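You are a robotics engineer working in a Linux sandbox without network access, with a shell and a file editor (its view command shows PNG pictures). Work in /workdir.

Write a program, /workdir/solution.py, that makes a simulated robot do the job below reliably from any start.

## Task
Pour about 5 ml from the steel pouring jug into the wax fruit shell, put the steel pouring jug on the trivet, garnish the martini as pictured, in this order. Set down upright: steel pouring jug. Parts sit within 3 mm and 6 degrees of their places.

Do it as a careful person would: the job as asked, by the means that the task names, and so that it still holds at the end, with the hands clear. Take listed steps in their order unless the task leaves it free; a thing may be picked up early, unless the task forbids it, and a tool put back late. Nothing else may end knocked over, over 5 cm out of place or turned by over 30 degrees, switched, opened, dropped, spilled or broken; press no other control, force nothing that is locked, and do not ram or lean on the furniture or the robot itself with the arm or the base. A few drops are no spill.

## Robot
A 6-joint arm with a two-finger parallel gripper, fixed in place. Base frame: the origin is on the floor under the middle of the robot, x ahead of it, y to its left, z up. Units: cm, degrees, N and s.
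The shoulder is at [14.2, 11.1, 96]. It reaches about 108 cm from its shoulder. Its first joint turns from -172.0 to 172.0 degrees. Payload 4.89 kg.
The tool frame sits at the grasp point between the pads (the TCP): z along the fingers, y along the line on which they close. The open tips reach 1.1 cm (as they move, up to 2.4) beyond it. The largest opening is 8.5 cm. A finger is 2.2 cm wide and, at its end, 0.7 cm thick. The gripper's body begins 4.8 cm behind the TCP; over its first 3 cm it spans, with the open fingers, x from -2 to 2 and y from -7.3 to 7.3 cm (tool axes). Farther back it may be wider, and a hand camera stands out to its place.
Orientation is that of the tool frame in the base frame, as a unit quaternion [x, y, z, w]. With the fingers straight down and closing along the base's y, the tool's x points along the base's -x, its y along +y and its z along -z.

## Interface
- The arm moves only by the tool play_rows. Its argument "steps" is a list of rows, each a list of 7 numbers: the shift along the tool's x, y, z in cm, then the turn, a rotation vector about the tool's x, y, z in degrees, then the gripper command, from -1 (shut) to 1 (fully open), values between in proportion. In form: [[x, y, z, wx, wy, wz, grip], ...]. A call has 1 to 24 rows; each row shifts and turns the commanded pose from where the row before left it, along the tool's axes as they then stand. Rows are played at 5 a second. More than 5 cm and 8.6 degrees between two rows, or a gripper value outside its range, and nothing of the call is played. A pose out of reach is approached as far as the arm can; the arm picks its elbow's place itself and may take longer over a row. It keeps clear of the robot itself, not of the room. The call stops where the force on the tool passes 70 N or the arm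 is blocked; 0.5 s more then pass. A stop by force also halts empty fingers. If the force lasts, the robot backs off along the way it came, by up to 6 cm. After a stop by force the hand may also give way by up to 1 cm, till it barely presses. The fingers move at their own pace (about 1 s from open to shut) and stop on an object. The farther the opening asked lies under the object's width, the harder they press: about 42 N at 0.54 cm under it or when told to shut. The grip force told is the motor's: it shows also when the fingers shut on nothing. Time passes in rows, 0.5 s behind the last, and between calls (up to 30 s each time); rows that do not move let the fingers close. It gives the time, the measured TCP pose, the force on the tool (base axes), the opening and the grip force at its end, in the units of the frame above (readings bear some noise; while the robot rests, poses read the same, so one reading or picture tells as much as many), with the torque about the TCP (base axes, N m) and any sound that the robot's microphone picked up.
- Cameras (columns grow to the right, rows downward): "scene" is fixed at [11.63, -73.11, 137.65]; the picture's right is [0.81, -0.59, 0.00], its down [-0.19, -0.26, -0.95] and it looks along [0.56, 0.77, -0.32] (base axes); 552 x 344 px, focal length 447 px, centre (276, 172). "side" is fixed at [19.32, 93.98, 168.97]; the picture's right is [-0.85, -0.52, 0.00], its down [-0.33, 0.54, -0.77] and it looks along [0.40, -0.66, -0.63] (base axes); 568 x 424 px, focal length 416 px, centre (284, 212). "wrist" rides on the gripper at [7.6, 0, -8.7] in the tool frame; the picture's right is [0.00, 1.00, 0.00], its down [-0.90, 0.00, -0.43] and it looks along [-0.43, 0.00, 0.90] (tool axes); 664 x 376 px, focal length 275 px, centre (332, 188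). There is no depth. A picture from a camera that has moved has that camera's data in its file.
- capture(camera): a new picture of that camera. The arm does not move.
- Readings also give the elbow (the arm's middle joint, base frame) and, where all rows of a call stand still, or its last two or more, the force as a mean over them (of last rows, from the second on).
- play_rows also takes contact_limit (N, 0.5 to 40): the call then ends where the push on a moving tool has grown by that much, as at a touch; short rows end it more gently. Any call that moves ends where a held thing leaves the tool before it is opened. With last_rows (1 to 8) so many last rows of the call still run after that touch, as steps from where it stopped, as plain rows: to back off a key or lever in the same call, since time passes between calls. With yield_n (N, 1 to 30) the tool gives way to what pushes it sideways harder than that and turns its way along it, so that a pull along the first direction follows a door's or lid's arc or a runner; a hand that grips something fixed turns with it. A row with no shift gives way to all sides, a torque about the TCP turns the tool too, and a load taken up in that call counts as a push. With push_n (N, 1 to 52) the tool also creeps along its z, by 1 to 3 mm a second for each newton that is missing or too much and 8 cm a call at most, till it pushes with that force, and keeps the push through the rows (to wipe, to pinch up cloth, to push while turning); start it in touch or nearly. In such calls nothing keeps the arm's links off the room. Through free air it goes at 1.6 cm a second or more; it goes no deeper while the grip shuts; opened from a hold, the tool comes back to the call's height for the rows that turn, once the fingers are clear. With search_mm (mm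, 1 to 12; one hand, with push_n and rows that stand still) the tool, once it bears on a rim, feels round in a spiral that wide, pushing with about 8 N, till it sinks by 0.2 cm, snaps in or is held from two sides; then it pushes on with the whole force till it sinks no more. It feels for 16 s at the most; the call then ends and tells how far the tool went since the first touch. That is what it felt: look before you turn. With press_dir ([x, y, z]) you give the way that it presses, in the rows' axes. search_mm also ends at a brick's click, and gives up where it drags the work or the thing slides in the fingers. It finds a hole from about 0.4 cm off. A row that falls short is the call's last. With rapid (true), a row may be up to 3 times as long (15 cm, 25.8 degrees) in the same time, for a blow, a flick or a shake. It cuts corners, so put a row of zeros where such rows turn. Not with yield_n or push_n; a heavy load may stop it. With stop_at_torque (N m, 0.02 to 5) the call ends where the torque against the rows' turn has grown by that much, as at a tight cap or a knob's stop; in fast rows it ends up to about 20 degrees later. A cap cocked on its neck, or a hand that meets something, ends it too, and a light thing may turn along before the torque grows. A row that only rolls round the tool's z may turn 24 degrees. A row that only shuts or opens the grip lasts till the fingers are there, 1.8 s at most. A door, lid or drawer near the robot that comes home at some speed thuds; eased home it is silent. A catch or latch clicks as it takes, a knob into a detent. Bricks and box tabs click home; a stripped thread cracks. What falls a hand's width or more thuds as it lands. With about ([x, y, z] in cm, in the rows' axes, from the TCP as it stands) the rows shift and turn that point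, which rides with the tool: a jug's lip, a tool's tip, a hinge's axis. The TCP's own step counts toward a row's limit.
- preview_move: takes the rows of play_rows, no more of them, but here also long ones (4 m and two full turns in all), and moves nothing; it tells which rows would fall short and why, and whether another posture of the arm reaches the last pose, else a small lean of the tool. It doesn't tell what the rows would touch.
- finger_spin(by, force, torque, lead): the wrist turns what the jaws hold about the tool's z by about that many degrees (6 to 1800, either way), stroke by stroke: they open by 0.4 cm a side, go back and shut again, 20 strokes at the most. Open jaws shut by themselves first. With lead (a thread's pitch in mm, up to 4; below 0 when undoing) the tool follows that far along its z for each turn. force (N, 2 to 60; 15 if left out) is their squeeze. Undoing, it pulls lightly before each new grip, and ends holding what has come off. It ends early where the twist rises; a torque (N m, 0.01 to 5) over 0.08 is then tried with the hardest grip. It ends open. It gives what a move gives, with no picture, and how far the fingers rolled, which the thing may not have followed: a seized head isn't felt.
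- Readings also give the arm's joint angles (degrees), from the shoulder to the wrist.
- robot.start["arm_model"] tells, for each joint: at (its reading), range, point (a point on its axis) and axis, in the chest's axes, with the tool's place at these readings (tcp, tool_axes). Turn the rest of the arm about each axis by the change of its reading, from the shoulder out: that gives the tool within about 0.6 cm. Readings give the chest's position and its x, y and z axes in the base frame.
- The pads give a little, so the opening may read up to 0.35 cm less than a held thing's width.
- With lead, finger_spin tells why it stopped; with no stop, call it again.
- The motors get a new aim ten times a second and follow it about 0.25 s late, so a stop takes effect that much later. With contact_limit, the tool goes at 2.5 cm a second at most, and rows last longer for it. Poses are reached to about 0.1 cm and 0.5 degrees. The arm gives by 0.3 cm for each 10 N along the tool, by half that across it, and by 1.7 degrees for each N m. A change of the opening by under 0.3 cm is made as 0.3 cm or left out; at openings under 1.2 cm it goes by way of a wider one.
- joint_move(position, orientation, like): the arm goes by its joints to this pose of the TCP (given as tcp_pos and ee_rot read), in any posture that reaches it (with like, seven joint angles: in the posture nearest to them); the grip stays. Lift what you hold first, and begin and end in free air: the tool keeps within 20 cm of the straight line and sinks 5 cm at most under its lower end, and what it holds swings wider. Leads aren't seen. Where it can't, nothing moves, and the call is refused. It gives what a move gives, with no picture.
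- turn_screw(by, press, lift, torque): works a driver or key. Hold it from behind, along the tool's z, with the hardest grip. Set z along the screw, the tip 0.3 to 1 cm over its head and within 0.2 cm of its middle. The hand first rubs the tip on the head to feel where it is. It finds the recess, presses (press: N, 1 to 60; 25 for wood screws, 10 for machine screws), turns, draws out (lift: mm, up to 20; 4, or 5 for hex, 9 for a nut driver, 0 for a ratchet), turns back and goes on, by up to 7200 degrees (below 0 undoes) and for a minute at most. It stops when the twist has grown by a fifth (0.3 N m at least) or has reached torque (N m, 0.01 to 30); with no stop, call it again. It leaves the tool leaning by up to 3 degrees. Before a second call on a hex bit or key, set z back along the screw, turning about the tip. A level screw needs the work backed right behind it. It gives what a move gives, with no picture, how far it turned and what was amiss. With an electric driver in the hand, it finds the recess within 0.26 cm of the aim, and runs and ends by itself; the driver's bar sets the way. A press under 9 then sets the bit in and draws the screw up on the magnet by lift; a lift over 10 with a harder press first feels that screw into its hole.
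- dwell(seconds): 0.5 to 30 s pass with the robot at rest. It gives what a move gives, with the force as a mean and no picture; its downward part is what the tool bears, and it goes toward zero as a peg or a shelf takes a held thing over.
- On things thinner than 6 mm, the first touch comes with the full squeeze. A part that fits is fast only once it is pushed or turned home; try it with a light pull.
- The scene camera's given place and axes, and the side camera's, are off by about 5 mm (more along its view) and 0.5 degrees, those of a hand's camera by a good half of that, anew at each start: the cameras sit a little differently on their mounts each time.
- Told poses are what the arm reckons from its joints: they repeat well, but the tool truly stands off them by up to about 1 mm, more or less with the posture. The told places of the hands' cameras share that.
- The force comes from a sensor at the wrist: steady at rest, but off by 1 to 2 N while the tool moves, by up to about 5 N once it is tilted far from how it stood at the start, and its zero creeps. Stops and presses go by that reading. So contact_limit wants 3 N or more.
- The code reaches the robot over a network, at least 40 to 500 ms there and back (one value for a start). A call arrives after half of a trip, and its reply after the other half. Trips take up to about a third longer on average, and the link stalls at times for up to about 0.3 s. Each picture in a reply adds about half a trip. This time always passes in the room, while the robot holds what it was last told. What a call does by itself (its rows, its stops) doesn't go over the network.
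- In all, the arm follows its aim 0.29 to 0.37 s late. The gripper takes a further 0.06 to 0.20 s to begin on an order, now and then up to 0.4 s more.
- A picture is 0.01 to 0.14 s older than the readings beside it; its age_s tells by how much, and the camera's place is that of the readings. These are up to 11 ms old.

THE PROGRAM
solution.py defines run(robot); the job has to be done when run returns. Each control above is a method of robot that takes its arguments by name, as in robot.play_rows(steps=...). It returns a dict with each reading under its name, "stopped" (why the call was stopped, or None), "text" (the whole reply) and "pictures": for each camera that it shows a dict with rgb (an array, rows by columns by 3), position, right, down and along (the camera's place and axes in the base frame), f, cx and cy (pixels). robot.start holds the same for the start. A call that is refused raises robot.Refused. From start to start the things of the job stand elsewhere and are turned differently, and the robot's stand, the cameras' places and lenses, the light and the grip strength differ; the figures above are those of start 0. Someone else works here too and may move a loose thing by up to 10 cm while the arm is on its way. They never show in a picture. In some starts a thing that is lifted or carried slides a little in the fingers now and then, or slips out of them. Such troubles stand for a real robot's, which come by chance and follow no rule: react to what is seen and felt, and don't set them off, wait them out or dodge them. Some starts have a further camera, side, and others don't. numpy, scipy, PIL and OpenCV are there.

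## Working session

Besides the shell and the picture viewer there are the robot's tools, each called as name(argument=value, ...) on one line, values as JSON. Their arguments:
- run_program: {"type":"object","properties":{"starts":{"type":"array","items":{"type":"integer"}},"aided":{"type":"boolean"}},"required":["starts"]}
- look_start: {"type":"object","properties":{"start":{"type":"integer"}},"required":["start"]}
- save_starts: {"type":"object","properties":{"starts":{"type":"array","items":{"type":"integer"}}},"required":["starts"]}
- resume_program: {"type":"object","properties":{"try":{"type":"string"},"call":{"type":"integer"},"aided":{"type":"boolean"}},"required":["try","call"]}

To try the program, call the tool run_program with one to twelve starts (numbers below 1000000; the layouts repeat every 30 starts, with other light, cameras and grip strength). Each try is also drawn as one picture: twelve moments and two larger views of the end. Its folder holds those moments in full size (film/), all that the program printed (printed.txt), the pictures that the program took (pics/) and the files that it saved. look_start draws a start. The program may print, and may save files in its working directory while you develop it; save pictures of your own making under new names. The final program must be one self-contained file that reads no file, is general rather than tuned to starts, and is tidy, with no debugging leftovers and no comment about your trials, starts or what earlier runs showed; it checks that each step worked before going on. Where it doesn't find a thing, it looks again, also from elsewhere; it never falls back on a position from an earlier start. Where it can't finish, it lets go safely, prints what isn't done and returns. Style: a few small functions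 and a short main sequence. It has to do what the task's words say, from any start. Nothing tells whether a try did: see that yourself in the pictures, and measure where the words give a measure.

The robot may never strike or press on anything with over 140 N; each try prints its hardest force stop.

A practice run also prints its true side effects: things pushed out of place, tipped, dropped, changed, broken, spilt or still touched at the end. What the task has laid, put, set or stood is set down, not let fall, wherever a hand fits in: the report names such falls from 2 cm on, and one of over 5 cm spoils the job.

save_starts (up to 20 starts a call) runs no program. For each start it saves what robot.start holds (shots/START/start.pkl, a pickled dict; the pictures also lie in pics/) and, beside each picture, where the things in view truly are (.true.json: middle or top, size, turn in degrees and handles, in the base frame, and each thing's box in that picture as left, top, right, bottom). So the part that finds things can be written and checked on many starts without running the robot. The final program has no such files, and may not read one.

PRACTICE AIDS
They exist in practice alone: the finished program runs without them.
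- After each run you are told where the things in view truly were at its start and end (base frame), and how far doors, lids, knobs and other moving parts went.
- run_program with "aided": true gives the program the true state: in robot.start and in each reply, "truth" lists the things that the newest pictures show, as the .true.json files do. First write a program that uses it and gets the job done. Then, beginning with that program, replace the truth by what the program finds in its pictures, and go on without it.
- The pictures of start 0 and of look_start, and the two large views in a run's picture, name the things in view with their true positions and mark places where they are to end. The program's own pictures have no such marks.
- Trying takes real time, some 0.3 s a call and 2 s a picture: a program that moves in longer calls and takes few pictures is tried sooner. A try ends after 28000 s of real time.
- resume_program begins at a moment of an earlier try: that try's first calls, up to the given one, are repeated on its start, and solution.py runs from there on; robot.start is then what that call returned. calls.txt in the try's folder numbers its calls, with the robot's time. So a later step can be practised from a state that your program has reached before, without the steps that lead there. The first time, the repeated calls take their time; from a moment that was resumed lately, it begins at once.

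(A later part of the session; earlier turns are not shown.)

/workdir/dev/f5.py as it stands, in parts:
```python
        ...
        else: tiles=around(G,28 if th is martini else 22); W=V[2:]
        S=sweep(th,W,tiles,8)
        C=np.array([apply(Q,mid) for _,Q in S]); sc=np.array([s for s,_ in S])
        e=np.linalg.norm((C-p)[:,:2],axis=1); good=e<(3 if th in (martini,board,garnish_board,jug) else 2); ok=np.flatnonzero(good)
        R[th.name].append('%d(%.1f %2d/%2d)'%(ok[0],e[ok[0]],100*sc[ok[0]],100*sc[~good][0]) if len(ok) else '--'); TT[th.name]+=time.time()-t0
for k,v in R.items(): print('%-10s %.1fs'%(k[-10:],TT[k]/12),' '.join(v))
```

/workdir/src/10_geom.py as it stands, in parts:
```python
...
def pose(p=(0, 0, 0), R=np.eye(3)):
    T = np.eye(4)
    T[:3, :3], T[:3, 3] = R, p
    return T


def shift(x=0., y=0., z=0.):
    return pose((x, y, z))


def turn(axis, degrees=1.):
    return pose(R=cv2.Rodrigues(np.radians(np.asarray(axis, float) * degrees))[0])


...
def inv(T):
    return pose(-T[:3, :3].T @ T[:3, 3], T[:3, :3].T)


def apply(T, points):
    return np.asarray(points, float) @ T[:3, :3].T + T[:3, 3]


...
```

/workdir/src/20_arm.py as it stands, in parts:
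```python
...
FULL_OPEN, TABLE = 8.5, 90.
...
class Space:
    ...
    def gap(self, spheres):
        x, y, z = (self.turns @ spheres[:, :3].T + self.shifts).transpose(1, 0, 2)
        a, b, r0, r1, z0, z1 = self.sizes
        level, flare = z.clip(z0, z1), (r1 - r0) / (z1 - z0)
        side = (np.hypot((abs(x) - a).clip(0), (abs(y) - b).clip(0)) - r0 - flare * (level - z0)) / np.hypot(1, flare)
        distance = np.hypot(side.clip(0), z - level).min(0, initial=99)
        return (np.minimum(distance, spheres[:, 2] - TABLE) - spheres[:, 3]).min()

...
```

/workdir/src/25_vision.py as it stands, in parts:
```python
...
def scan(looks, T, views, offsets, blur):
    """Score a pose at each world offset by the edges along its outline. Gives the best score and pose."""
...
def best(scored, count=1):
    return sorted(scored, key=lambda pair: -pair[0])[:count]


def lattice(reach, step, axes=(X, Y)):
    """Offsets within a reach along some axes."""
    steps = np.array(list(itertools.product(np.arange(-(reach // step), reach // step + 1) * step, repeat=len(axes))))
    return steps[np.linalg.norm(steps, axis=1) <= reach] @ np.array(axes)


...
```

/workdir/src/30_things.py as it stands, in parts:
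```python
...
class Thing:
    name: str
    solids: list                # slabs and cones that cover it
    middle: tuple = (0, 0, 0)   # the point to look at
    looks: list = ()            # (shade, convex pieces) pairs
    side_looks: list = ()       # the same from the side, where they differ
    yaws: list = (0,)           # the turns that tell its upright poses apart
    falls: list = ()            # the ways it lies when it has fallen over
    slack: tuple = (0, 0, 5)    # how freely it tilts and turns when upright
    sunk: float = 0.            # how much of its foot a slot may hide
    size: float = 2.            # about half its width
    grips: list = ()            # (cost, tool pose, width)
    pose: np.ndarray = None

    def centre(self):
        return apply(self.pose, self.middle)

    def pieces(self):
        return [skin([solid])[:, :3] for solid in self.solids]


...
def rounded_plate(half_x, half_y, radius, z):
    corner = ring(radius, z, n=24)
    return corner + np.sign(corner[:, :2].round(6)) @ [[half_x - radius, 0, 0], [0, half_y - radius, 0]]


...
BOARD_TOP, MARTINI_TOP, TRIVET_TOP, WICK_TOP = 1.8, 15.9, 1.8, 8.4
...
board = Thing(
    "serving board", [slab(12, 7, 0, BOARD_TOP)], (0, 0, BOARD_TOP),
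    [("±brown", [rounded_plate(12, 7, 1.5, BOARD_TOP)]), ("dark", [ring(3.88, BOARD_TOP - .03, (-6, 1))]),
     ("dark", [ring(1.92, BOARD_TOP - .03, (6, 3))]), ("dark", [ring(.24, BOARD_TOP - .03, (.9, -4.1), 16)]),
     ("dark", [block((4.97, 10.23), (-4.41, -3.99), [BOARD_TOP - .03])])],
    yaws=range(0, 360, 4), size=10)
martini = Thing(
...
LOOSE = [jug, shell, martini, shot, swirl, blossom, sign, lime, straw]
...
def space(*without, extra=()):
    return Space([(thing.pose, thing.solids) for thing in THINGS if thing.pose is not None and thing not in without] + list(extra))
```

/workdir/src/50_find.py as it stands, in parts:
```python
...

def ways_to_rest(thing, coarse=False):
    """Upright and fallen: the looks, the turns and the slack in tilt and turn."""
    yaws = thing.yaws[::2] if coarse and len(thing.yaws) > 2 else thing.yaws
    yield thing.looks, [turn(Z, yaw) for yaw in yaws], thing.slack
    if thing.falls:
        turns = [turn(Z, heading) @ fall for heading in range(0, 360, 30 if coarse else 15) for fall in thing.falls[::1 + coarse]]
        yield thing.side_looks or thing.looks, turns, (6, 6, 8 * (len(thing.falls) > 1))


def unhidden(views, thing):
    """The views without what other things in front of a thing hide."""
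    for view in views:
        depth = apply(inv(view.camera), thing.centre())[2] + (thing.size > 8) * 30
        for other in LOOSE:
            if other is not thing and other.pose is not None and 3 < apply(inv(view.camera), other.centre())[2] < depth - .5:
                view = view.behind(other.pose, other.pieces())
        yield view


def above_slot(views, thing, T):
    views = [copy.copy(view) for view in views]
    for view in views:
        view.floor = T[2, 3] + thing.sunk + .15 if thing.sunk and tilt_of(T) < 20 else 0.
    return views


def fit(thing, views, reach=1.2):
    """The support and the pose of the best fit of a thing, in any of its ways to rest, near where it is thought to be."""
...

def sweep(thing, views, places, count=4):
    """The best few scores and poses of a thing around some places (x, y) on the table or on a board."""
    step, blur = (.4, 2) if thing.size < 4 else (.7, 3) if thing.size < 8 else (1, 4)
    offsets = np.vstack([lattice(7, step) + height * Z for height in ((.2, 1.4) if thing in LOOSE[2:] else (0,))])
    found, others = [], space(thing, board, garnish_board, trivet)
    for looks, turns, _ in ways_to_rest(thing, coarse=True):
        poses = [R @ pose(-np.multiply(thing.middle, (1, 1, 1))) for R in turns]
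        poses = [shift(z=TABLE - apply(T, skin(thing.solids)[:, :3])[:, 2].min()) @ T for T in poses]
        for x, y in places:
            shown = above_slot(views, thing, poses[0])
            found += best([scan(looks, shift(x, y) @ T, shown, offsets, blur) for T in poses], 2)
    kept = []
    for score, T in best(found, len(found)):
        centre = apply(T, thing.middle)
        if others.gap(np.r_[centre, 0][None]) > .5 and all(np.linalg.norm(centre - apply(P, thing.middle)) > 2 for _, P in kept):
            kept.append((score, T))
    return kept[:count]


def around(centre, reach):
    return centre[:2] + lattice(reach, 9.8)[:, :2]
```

```bash
cd /workdir; python - <<'E'
p='src/30_things.py'; s=open(p).read()
s=s.replace("    side_looks: list = ()       # the same from the side, where they differ\n","    rough_looks: list = ()      # the same from afar or when it lies, where they differ\n")
s=s.replace("""[BOARD_TOP - .03])])],
    yaws=range(0, 360, 4), size=10)""","""[BOARD_TOP - .03])])],
    [("brown", [np.vstack([rounded_plate(12, 7, 1.5, z) for z in (0, BOARD_TOP)])])], range(0, 360, 4), size=10)""")
open(p,'w').write(s)
p='src/50_find.py'; s=open(p).read()
a=s.index('def ways_to_rest'); b=s.index('def unhidden')
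s=s[:a]+'''def ways_to_rest(thing):
    """Upright and fallen: the looks, the turns and the slack in tilt and turn."""
    yield thing.looks, [turn(Z, yaw) for yaw in thing.yaws], thing.slack
    if thing.falls:
        turns = [turn(Z, heading) @ fall for fall in thing.falls for heading in range(0, 360, 15)]
        yield thing.rough_looks or thing.looks, turns, (6, 6, 8 * (len(thing.falls) > 1))


'''+s[b:]
a=s.index('def sweep'); b=s.index('def around')
s=s[:a]+'''def sweep(thing, views, places, count=5):
    """The supports and poses of the likeliest finds of a thing around some places (x, y), on the table or on a board."""
    step, blur = (.4, 2) if thing.size < 4 else (.7, 3) if thing.size < 8 else (1, 4)
    offsets = np.vstack([lattice(7, step) + height * Z for height in ((.2, 1.4) if thing in LOOSE[2:] else (0,))])
    found, kept, others = [], [], space(thing, board, garnish_board, trivet)
    for _, turns, _ in ways_to_rest(thing):
        poses = [R @ inv(pose(thing.middle)) for R in turns[::2 if len(turns) < 30 else 3]]
        poses = [shift(z=TABLE - apply(T, np.vstack(thing.pieces()))[:, 2].min()) @ T for T in poses]
        shown = above_slot(views, thing, poses[0])
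        for x, y in places:
            found += best([scan(thing.rough_looks or thing.looks, shift(x, y) @ T, shown, offsets, blur) for T in poses], 2)
    for _, thing.pose in best(found, len(found)):
        new = all(np.linalg.norm(thing.centre() - apply(T, thing.middle)) > 2.5 for _, T in kept)
        if new and len(kept) < count and others.gap(np.r_[thing.centre(), 0][None]) > .5:
            kept.append(fit(thing, views, max(1.2, step * 2.5)))
    thing.pose = None
    return best(kept, count)


'''+s[b:]
open(p,'w').write(s)
s=open('dev/f5.py').read(); s=s.replace("sweep(th,W,tiles,8)","sweep(th,W,tiles,5)").replace("100*sc[~good][0])","100*np.r_[sc[~good],0][0])"); open('dev/f5.py','w').write(s)
E
time (python dev/f5.py blossom  > /tmp/a & python dev/f5.py serving martini sign; wait; cat /tmp/a)
```

```text
ini candle 14.5s -- 0(0.3 76/36) 0(0.2 61/40) 0(0.5 65/35) -- -- -- 0(0.2 84/19) 0(0.3 46/30) 0(0.2 80/21) 0(0.4 55/29) 0(0.2 66/18)
name sign  8.7s 0(0.0 85/42) 0(0.4 80/42) 0(0.1 75/51) 0(0.0 97/50) 0(0.3 87/42) 0(0.1 73/43) 0(0.2 66/55) 0(0.1 80/52) 0(0.1 57/49) 0(0.1 82/49) 0(0.2 79/56) 0(0.1 88/58)
ving board 11.0s 0(0.4 60/26) 0(0.2 64/32) 0(0.3 69/28) 0(0.2 77/30) 0(0.3 68/32) 0(0.3 55/27) 0(0.5 61/34) 0(0.7 62/29) -- 0(0.3 48/31) 0(0.5 63/33) 0(0.2 52/27)
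ne blossom 42.8s 0(0.2 51/37) 0(0.4 59/37) 0(0.1 84/46) 0(0.1 90/40) 0(0.2 58/28) 0(0.1 57/29) 1(0.4 41/45) 0(0.1 60/35) 0(0.8 43/36) 0(0.2 89/29) 0(0.2 62/32) 0(0.1 56/48)
real	8m35.623s
user	15m19.101s
sys	0m0.801s
```

```bash
cd /workdir && ls -la . src dev runs | head -120 && wc -l src/*.py && cat src/10_geom.py src/20_arm.py
```

```text
.:
total 68
drwxr-xr-x  9 agent agent  4096 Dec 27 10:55 .
drwxr-xr-x 22 root  root   4096 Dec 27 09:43 ..
drwx------  3 agent agent  4096 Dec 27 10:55 .config
drwxr-xr-x  2 agent agent  4096 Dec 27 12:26 dev
drwxr-xr-x  2 agent agent  4096 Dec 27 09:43 pics
drwxr-xr-x 51 agent agent  4096 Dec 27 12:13 runs
drwxr-xr-x 32 agent agent  4096 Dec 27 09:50 shots
-rw-r--r--  1 agent agent 32368 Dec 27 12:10 solution.py
drwxr-xr-x  2 agent agent  4096 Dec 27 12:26 src
drwxr-xr-x  3 agent agent  4096 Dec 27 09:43 start0

dev:
total 2864
drwxr-xr-x 2 agent agent    4096 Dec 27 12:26 .
drwxr-xr-x 9 agent agent    4096 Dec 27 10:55 ..
-rw-r--r-- 1 agent agent    1900 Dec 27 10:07 ba.py
-rw-r--r-- 1 agent agent    1852 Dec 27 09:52 base0.py
-rw-r--r-- 1 agent agent     957 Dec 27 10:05 crops.py
-rw-r--r-- 1 agent agent    1384 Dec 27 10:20 e1.py
-rw-r--r-- 1 agent agent    3073 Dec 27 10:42 e2.py
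-rw-r--r-- 1 agent agent    1396 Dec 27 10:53 e3.py
-rw-r--r-- 1 agent agent    2859 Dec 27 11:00 e4.py
-rw-r--r-- 1 agent agent    2398 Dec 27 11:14 e5.py
-rw-r--r-- 1 agent agent    4641 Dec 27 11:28 e6.py
-rw-r--r-- 1 agent agent    4801 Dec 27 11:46 e7.py
-rw-r--r-- 1 agent agent    1106 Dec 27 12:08 e8.py
-rw-r--r-- 1 agent agent     696 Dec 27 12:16 f1.py
-rw-r--r-- 1 agent agent    2644 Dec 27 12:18 f2.py
-rw-r--r-- 1 agent agent    1575 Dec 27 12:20 f3.py
-rw-r--r-- 1 agent agent    1338 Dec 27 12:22 f4.py
-rw-r--r-- 1 agent agent    1372 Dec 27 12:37 f5.py
-rw-r--r-- 1 agent agent    1639 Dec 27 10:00 k.py
-rw-r--r-- 1 agent agent 1343748 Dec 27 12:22 m.png
-rw-r--r-- 1 agent agent     994 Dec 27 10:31 m1.py
-rw-r--r-- 1 agent agent     494 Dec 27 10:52 m10.py
-rw-r--r-- 1 agent agent 1351518 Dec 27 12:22 m2.png
-rw-r--r-- 1 agent agent     791 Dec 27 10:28 m2.py
-rw-r--r-- 1 agent agent    1072 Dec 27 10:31 m3.py
-rw-r--r-- 1 agent agent     669 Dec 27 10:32 m4.py
-rw-r--r-- 1 agent agent    1695 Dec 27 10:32 m5.py
-rw-r--r-- 1 agent agent    1572 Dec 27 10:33 m6.py
-rw-r--r-- 1 agent agent    2612 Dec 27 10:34 m7.py
-rw-r--r-- 1 agent agent     710 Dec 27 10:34 m8.py
-rw-r--r-- 1 agent agent     770 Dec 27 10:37 m9.py
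-rw-r--r-- 1 agent agent    1819 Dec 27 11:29 mock.py
-rw-r--r-- 1 agent agent     577 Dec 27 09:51 mont.py
-rw-r--r-- 1 agent agent    1025 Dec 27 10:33 mounts.pkl
-rw-r--r-- 1 agent agent     731 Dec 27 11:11 s1.py
-rw-r--r-- 1 agent agent    1248 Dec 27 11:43 s10.py
-rw-r--r-- 1 agent agent     291 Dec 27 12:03 s11.py
-rw-r--r-- 1 agent agent     349 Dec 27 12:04 s12.py
-rw-r--r-- 1 agent agent     444 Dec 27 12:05 s13.py
-rw-r--r-- 1 agent agent     903 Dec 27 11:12 s2.py
-rw-r--r-- 1 agent agent    1200 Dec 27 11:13 s3.py
-rw-r--r-- 1 agent agent    1129 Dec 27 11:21 s4.py
-rw-r--r-- 1 agent agent     868 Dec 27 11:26 s5.py
-rw-r--r-- 1 agent agent     962 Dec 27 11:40 s6.py
-rw-r--r-- 1 agent agent     449 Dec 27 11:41 s7.py
-rw-r--r-- 1 agent agent    2407 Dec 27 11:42 s8.py
-rw-r--r-- 1 agent agent     853 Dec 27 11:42 s9.py
-rw-r--r-- 1 agent agent    1002 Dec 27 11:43 shell.pkl
-rw-r--r-- 1 agent agent     383 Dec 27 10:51 show.py
-rw-r--r-- 1 agent agent    1649 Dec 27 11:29 spy.py
-rw-r--r-- 1 agent agent     922 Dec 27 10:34 swirls.pkl
-rw-r--r-- 1 agent agent     374 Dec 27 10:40 t1.py
-rw-r--r-- 1 agent agent    1075 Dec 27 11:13 t2.py
-rw-r--r-- 1 agent agent    6383 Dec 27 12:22 util.py
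-rw-r--r-- 1 agent agent    4176 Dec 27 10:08 x0.py

runs:
total 204
drwxr-xr-x 51 agent agent 4096 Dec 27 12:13 .
drwxr-xr-x  9 agent agent 4096 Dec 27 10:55 ..
drwxr-xr-x  3 agent agent 4096 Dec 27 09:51 003_start2
drwxr-xr-x  4 agent agent 4096 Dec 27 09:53 004_start24
drwxr-xr-x  4 agent agent 4096 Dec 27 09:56 005_start24
drwxr-xr-x  4 agent agent 4096 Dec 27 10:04 006_start11
drwxr-xr-x  4 agent agent 4096 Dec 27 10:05 006_start26
drwxr-xr-x  4 agent agent 4096 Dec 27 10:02 006_start4
drwxr-xr-x  4 agent agent 4096 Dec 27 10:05 006_start5
drwxr-xr-x  4 agent agent 4096 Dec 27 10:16 007_start19
drwxr-xr-x  4 agent agent 4096 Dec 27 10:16 007_start24
drwxr-xr-x  4 agent agent 4096 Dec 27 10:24 008_start28
drwxr-xr-x  4 agent agent 4096 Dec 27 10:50 009_start14
drwxr-xr-x  4 agent agent 4096 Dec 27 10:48 009_start28
drwxr-xr-x  4 agent agent 4096 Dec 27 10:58 010_start28
drwxr-xr-x  4 agent agent 4096 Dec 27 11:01 011_start0
drwxr-xr-x  4 agent agent 4096 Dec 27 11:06 011_start14
drwxr-xr-x  4 agent agent 4096 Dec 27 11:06 011_start28
drwxr-xr-x  4 agent agent 4096 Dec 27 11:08 011_start5
drwxr-xr-x  4 agent agent 4096 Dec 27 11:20 012_start0
drwxr-xr-x  4 agent agent 4096 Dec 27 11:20 012_start14
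drwxr-xr-x  4 agent agent 4096 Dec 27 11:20 012_start19
drwxr-xr-x  4 agent agent 4096 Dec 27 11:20 012_start28
drwxr-xr-x  4 agent agent 4096 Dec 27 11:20 012_start5
drwxr-xr-x  4 agent agent 4096 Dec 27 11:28 013_start0
drwxr-xr-x  4 agent agent 4096 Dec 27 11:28 013_start14
drwxr-xr-x  4 agent agent 4096 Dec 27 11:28 013_start19
drwxr-xr-x  4 agent agent 4096 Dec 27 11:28 013_start28
drwxr-xr-x  4 agent agent 4096 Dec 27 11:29 013_start5
drwxr-xr-x  4 agent agent 4096 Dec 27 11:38 014_start0
drwxr-xr-x  4 agent agent 4096 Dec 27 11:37 014_start14
drwxr-xr-x  4 agent agent 4096 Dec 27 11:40 014_start19
drwxr-xr-x  4 agent agent 4096 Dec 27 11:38 014_start28
drwxr-xr-x  4 agent agent 4096 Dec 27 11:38 014_start5
drwxr-xr-x  4 agent agent 4096 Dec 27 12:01 015_start0
drwxr-xr-x  4 agent agent 4096 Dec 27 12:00 015_start14
drwxr-xr-x  4 agent agent 4096 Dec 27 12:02 015_start19
drwxr-xr-x  4 agent agent 4096 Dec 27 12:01 015_start28
drwxr-xr-x  4 agent agent 4096 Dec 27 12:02 015_start5
drwxr-xr-x  4 agent agent 4096 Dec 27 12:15 016_start10
drwxr-xr-x  4 agent agent 4096 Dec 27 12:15 016_start12
drwxr-xr-x  4 agent agent 4096 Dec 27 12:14 016_start17
drwxr-xr-x  4 agent agent 4096 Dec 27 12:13 016_start20
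drwxr-xr-x  4 agent agent 4096 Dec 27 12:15 016_start23
drwxr-xr-x  4 agent agent 4096 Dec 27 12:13 016_start25
drwxr-xr-x  4 agent agent 4096 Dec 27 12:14 016_start26
drwxr-xr-x  4 agent agent 4096 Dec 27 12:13 016_start3
  102 src/10_geom.py
   99 src/20_arm.py
  186 src/25_vision.py
  125 src/30_things.py
  115 src/40_hand.py
   62 src/50_find.py
  689 total
import copy
import functools
import itertools
from dataclasses import dataclass

import cv2
import numpy as np
from scipy import ndimage, optimize
from scipy.spatial.transform import Rotation

# ---------------------------------------------------------------- geometry (cm, degrees, 4 x 4 poses)

X, Y, Z = np.eye(3)


def unit(v):
    v = np.asarray(v, float)
    return v / np.maximum(np.linalg.norm(v, axis=-1, keepdims=True), 1e-9)


def pose(p=(0, 0, 0), R=np.eye(3)):
    T = np.eye(4)
    T[:3, :3], T[:3, 3] = R, p
    return T


def shift(x=0., y=0., z=0.):
    return pose((x, y, z))


def turn(axis, degrees=1.):
    return pose(R=cv2.Rodrigues(np.radians(np.asarray(axis, float) * degrees))[0])


def nudge(step):
    """The pose of a shift followed by a rotation vector."""
    return pose(step[:3]) @ turn(step[3:6])


def step_of(T):
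    return np.r_[T[:3, 3], Rotation.from_matrix(T[:3, :3]).as_rotvec(degrees=True)]


def inv(T):
    return pose(-T[:3, :3].T @ T[:3, 3], T[:3, :3].T)


def apply(T, points):
    return np.asarray(points, float) @ T[:3, :3].T + T[:3, 3]


def wrap(angle, period=360.):
    return (angle + period / 2) % period - period / 2


def bearing(v):
    return np.degrees(np.arctan2(v[1], v[0]))


def tilt_of(T):
    return np.degrees(np.arccos(np.clip(T[2, 2], -1, 1)))


def ring(radius, z=0., centre=(0, 0), n=48):
    a = np.linspace(0, 2 * np.pi, n, endpoint=False)
    return np.c_[centre[0] + radius * np.cos(a), centre[1] + radius * np.sin(a), np.full(n, z)]


def lathe(*profile, n=32):
    """Rings of the given (radius, z)."""
    return np.vstack([ring(radius, z, n=n) for radius, z in profile])


def block(xs, ys, zs):
    return np.array(list(itertools.product(xs, ys, zs)), float)


def balls(a, b, radius, end_radius=None):
    """A row of spheres (x, y, z, r) from a to b."""
    n = int(np.linalg.norm(np.subtract(b, a)) / max(radius, .5)) + 2
    return np.linspace([*a, radius], [*b, end_radius or radius], n)


def carried(T, spheres):
    return np.c_[apply(T, spheres[:, :3]), spheres[:, 3]]


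def line(A, B, pace=1., extra_turn=0., eased=False):
    """Poses from A to B, one for each row; the turn about the vertical may go the other way round."""
    q = Rotation.from_matrix((B @ inv(A))[:3, :3]).as_quat()
    spin = wrap(2 * np.degrees(np.arctan2(q[2], q[3])))
    spin -= np.sign(spin) * extra_turn
    rest = step_of(inv(turn(Z, spin) @ A) @ B)[3:]
    rows = max(np.linalg.norm((B - A)[:3, 3]) / 4.5, np.hypot(spin, np.linalg.norm(rest)) / 7.6) / pace
    shares = np.linspace(0, 1, int(rows * (1.6 if eased else 1)) + 2)[1:]
    return [pose(A[:3, 3] + s * (B - A)[:3, 3], (turn(Z, spin * s) @ A @ turn(rest, s))[:3, :3])
            for s in (np.sin(shares * np.pi / 2) ** 2 if eased else shares)]


def apart(A, B):
    """The distance and the angle between two poses."""
    return np.linalg.norm(step_of(inv(A) @ B).reshape(2, 3), axis=1)


# ---------------------------------------------------------------- the arm's build

SHOULDER, UPPER_ARM, FOREARM, WRIST_SIDE, WRIST_STEP, HAND = np.array([6., 0, 96]), 42.5, 39.2, 13.4, 10., 24.2
JOINT_RANGE = np.array([[-160, -80, 16, -58, 16, -168], [160, 100, 152, 250, 164, 168]])
FULL_OPEN, TABLE = 8.5, 90.
FINGERS_DOWN = turn(Y, 180)


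def joints(T):
    """The joint angles for a tool pose, elbow up; None if it is out of reach."""
    w = T[:3, 3] - HAND * T[:3, 2] - SHOULDER
    if np.hypot(w[0], w[1]) < 22:
        return None
    base = np.arctan2(w[1], w[0]) - np.arcsin(WRIST_SIDE / np.hypot(w[0], w[1]))
    c, s = np.cos(base), np.sin(base)
    x, z, w = np.array([T[:3, 0], T[:3, 2], w]) @ [[c, -s, 0], [s, c, 0], [0, 0, 1]]
    pitch = np.arctan2(-z[0], -z[2])
    u = np.array([np.cos(pitch), 0, -np.sin(pitch)])
    j = w - WRIST_STEP * u
    c = (j[0] ** 2 + j[2] ** 2 - UPPER_ARM ** 2 - FOREARM ** 2) / (2 * UPPER_ARM * FOREARM)
    if abs(c) > 1:
        return None
    elbow = np.arccos(c)
    lift = np.arctan2(j[0], j[2]) - np.arctan2(FOREARM * np.sin(elbow), UPPER_ARM + FOREARM * c)
    roll = np.arctan2(np.linalg.det([x, u, z]), -x @ u)
    q = np.degrees([base, lift, elbow, lift + elbow - pitch, np.arccos(np.clip(z[1], -1, 1)), roll])
    return q if ((q > JOINT_RANGE[0]) & (q < JOINT_RANGE[1])).all() else None


def links(q):
    """The poses of the elbow and of the first wrist joint."""
    elbow = pose(SHOULDER) @ turn(Z, q[0]) @ turn(Y, q[1]) @ shift(z=UPPER_ARM) @ turn(Y, q[2])
    return elbow, elbow @ shift(z=FOREARM) @ turn(Y, -q[3])


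def tip_reach(opening):
    """How far the finger tips lie beyond the TCP."""
    return np.sqrt(5.7 ** 2 - (opening / 2 - .6) ** 2) - 3.3


FOREARM_BALLS = balls((0, .7, 0), (0, .7, FOREARM), 6.5, 5.5)
WRIST_BALLS = np.vstack([balls((0, -1, 0), (0, WRIST_SIDE, 0), 5.5), balls((-3, WRIST_SIDE, 0), (WRIST_STEP, WRIST_SIDE, 0), 5.3)])
BODY_BALLS = np.vstack([balls((0, 0, -12), (0, 0, -27), 4.4), balls((0, -2, -6.8), (0, 2, -6.8), 2.4),
                        balls((-4.4, 0, -9.9), (-4.4, 0, -11), 2.2), balls((4, 0, -12), (7, 0, -10.5), 1.2),
                        balls((8.2, -.6, -10.1), (8.2, .6, -10.1), 2.3)])


@functools.cache
def hand_balls(opening):
    tip, y = tip_reach(opening), opening / 2
    finger = np.vstack([balls((x, y + .38, tip - .38), (x, y + .55, tip - 3.6), .4, .58) for x in (-.7, .7)] +
                       [balls((x, y + 1.3, tip - 4.6), (x, y * .55 + 3.4, tip - 6.2), 1.3) for x in (-.8, .8)] +
                       [balls((0, y * .55 + 3.6, tip - 6.4), (0, y * .2 + 4.8, -8.6), 1.9)] +
                       [balls((x, y + .8, tip - 4.8), (x, 1.3, -7.5), 1.) for x in (-1, 1)])
    return np.vstack([BODY_BALLS, finger, finger * [1, -1, 1, 1]])


def slab(half_x, half_y, bottom, top, centre=(0, 0)):
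    return [*centre, half_x, half_y, .01, .01, bottom, top]


def cone(bottom_radius, top_radius, bottom, top, centre=(0, 0)):
    return [*centre, 0, 0, bottom_radius, top_radius, bottom, top]


def skin(solids):
    """Points on slabs and cones, as spheres of no size."""
    rings = [(ring(r0 + s * (r1 - r0), z0 + s * (z1 - z0), n=16 if r1 > 1 else 5), a, b, x, y)
             for x, y, a, b, r0, r1, z0, z1 in solids for s in np.linspace(0, 1, int((z1 - z0) / 2.5) + 2)]
    points = np.vstack([p + np.sign(p) * [a, b, 0] + [x, y, 0] for p, a, b, x, y in rings])
    return np.c_[points, np.zeros(len(points))]


class Space:
    """The table and the solids on it, given as (pose, solids) pairs."""

    def __init__(self, placed):
        frames = np.array([inv(T @ shift(*solid[:2])) for T, solids in placed for solid in solids]).reshape(-1, 4, 4)
        self.turns, self.shifts = frames[:, :3, :3], frames[:, :3, 3:]
        self.sizes = np.reshape([solid[2:] for _, solids in placed for solid in solids], (-1, 6)).T[:, :, None]

    def gap(self, spheres):
        x, y, z = (self.turns @ spheres[:, :3].T + self.shifts).transpose(1, 0, 2)
        a, b, r0, r1, z0, z1 = self.sizes
        level, flare = z.clip(z0, z1), (r1 - r0) / (z1 - z0)
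        side = (np.hypot((abs(x) - a).clip(0), (abs(y) - b).clip(0)) - r0 - flare * (level - z0)) / np.hypot(1, flare)
        distance = np.hypot(side.clip(0), z - level).min(0, initial=99)
        return (np.minimum(distance, spheres[:, 2] - TABLE) - spheres[:, 3]).min()

    def room(self, T, opening, load=np.zeros((0, 4))):
        """How clear the arm and its load are at a tool pose."""
        q = joints(T)
        if q is None:
            return -9.
        elbow, wrist = links(q)
        hand = np.vstack([hand_balls(round(opening, 1)), load])
        return self.gap(np.vstack([carried(elbow, FOREARM_BALLS), carried(wrist, WRIST_BALLS), carried(T, hand)]))
```

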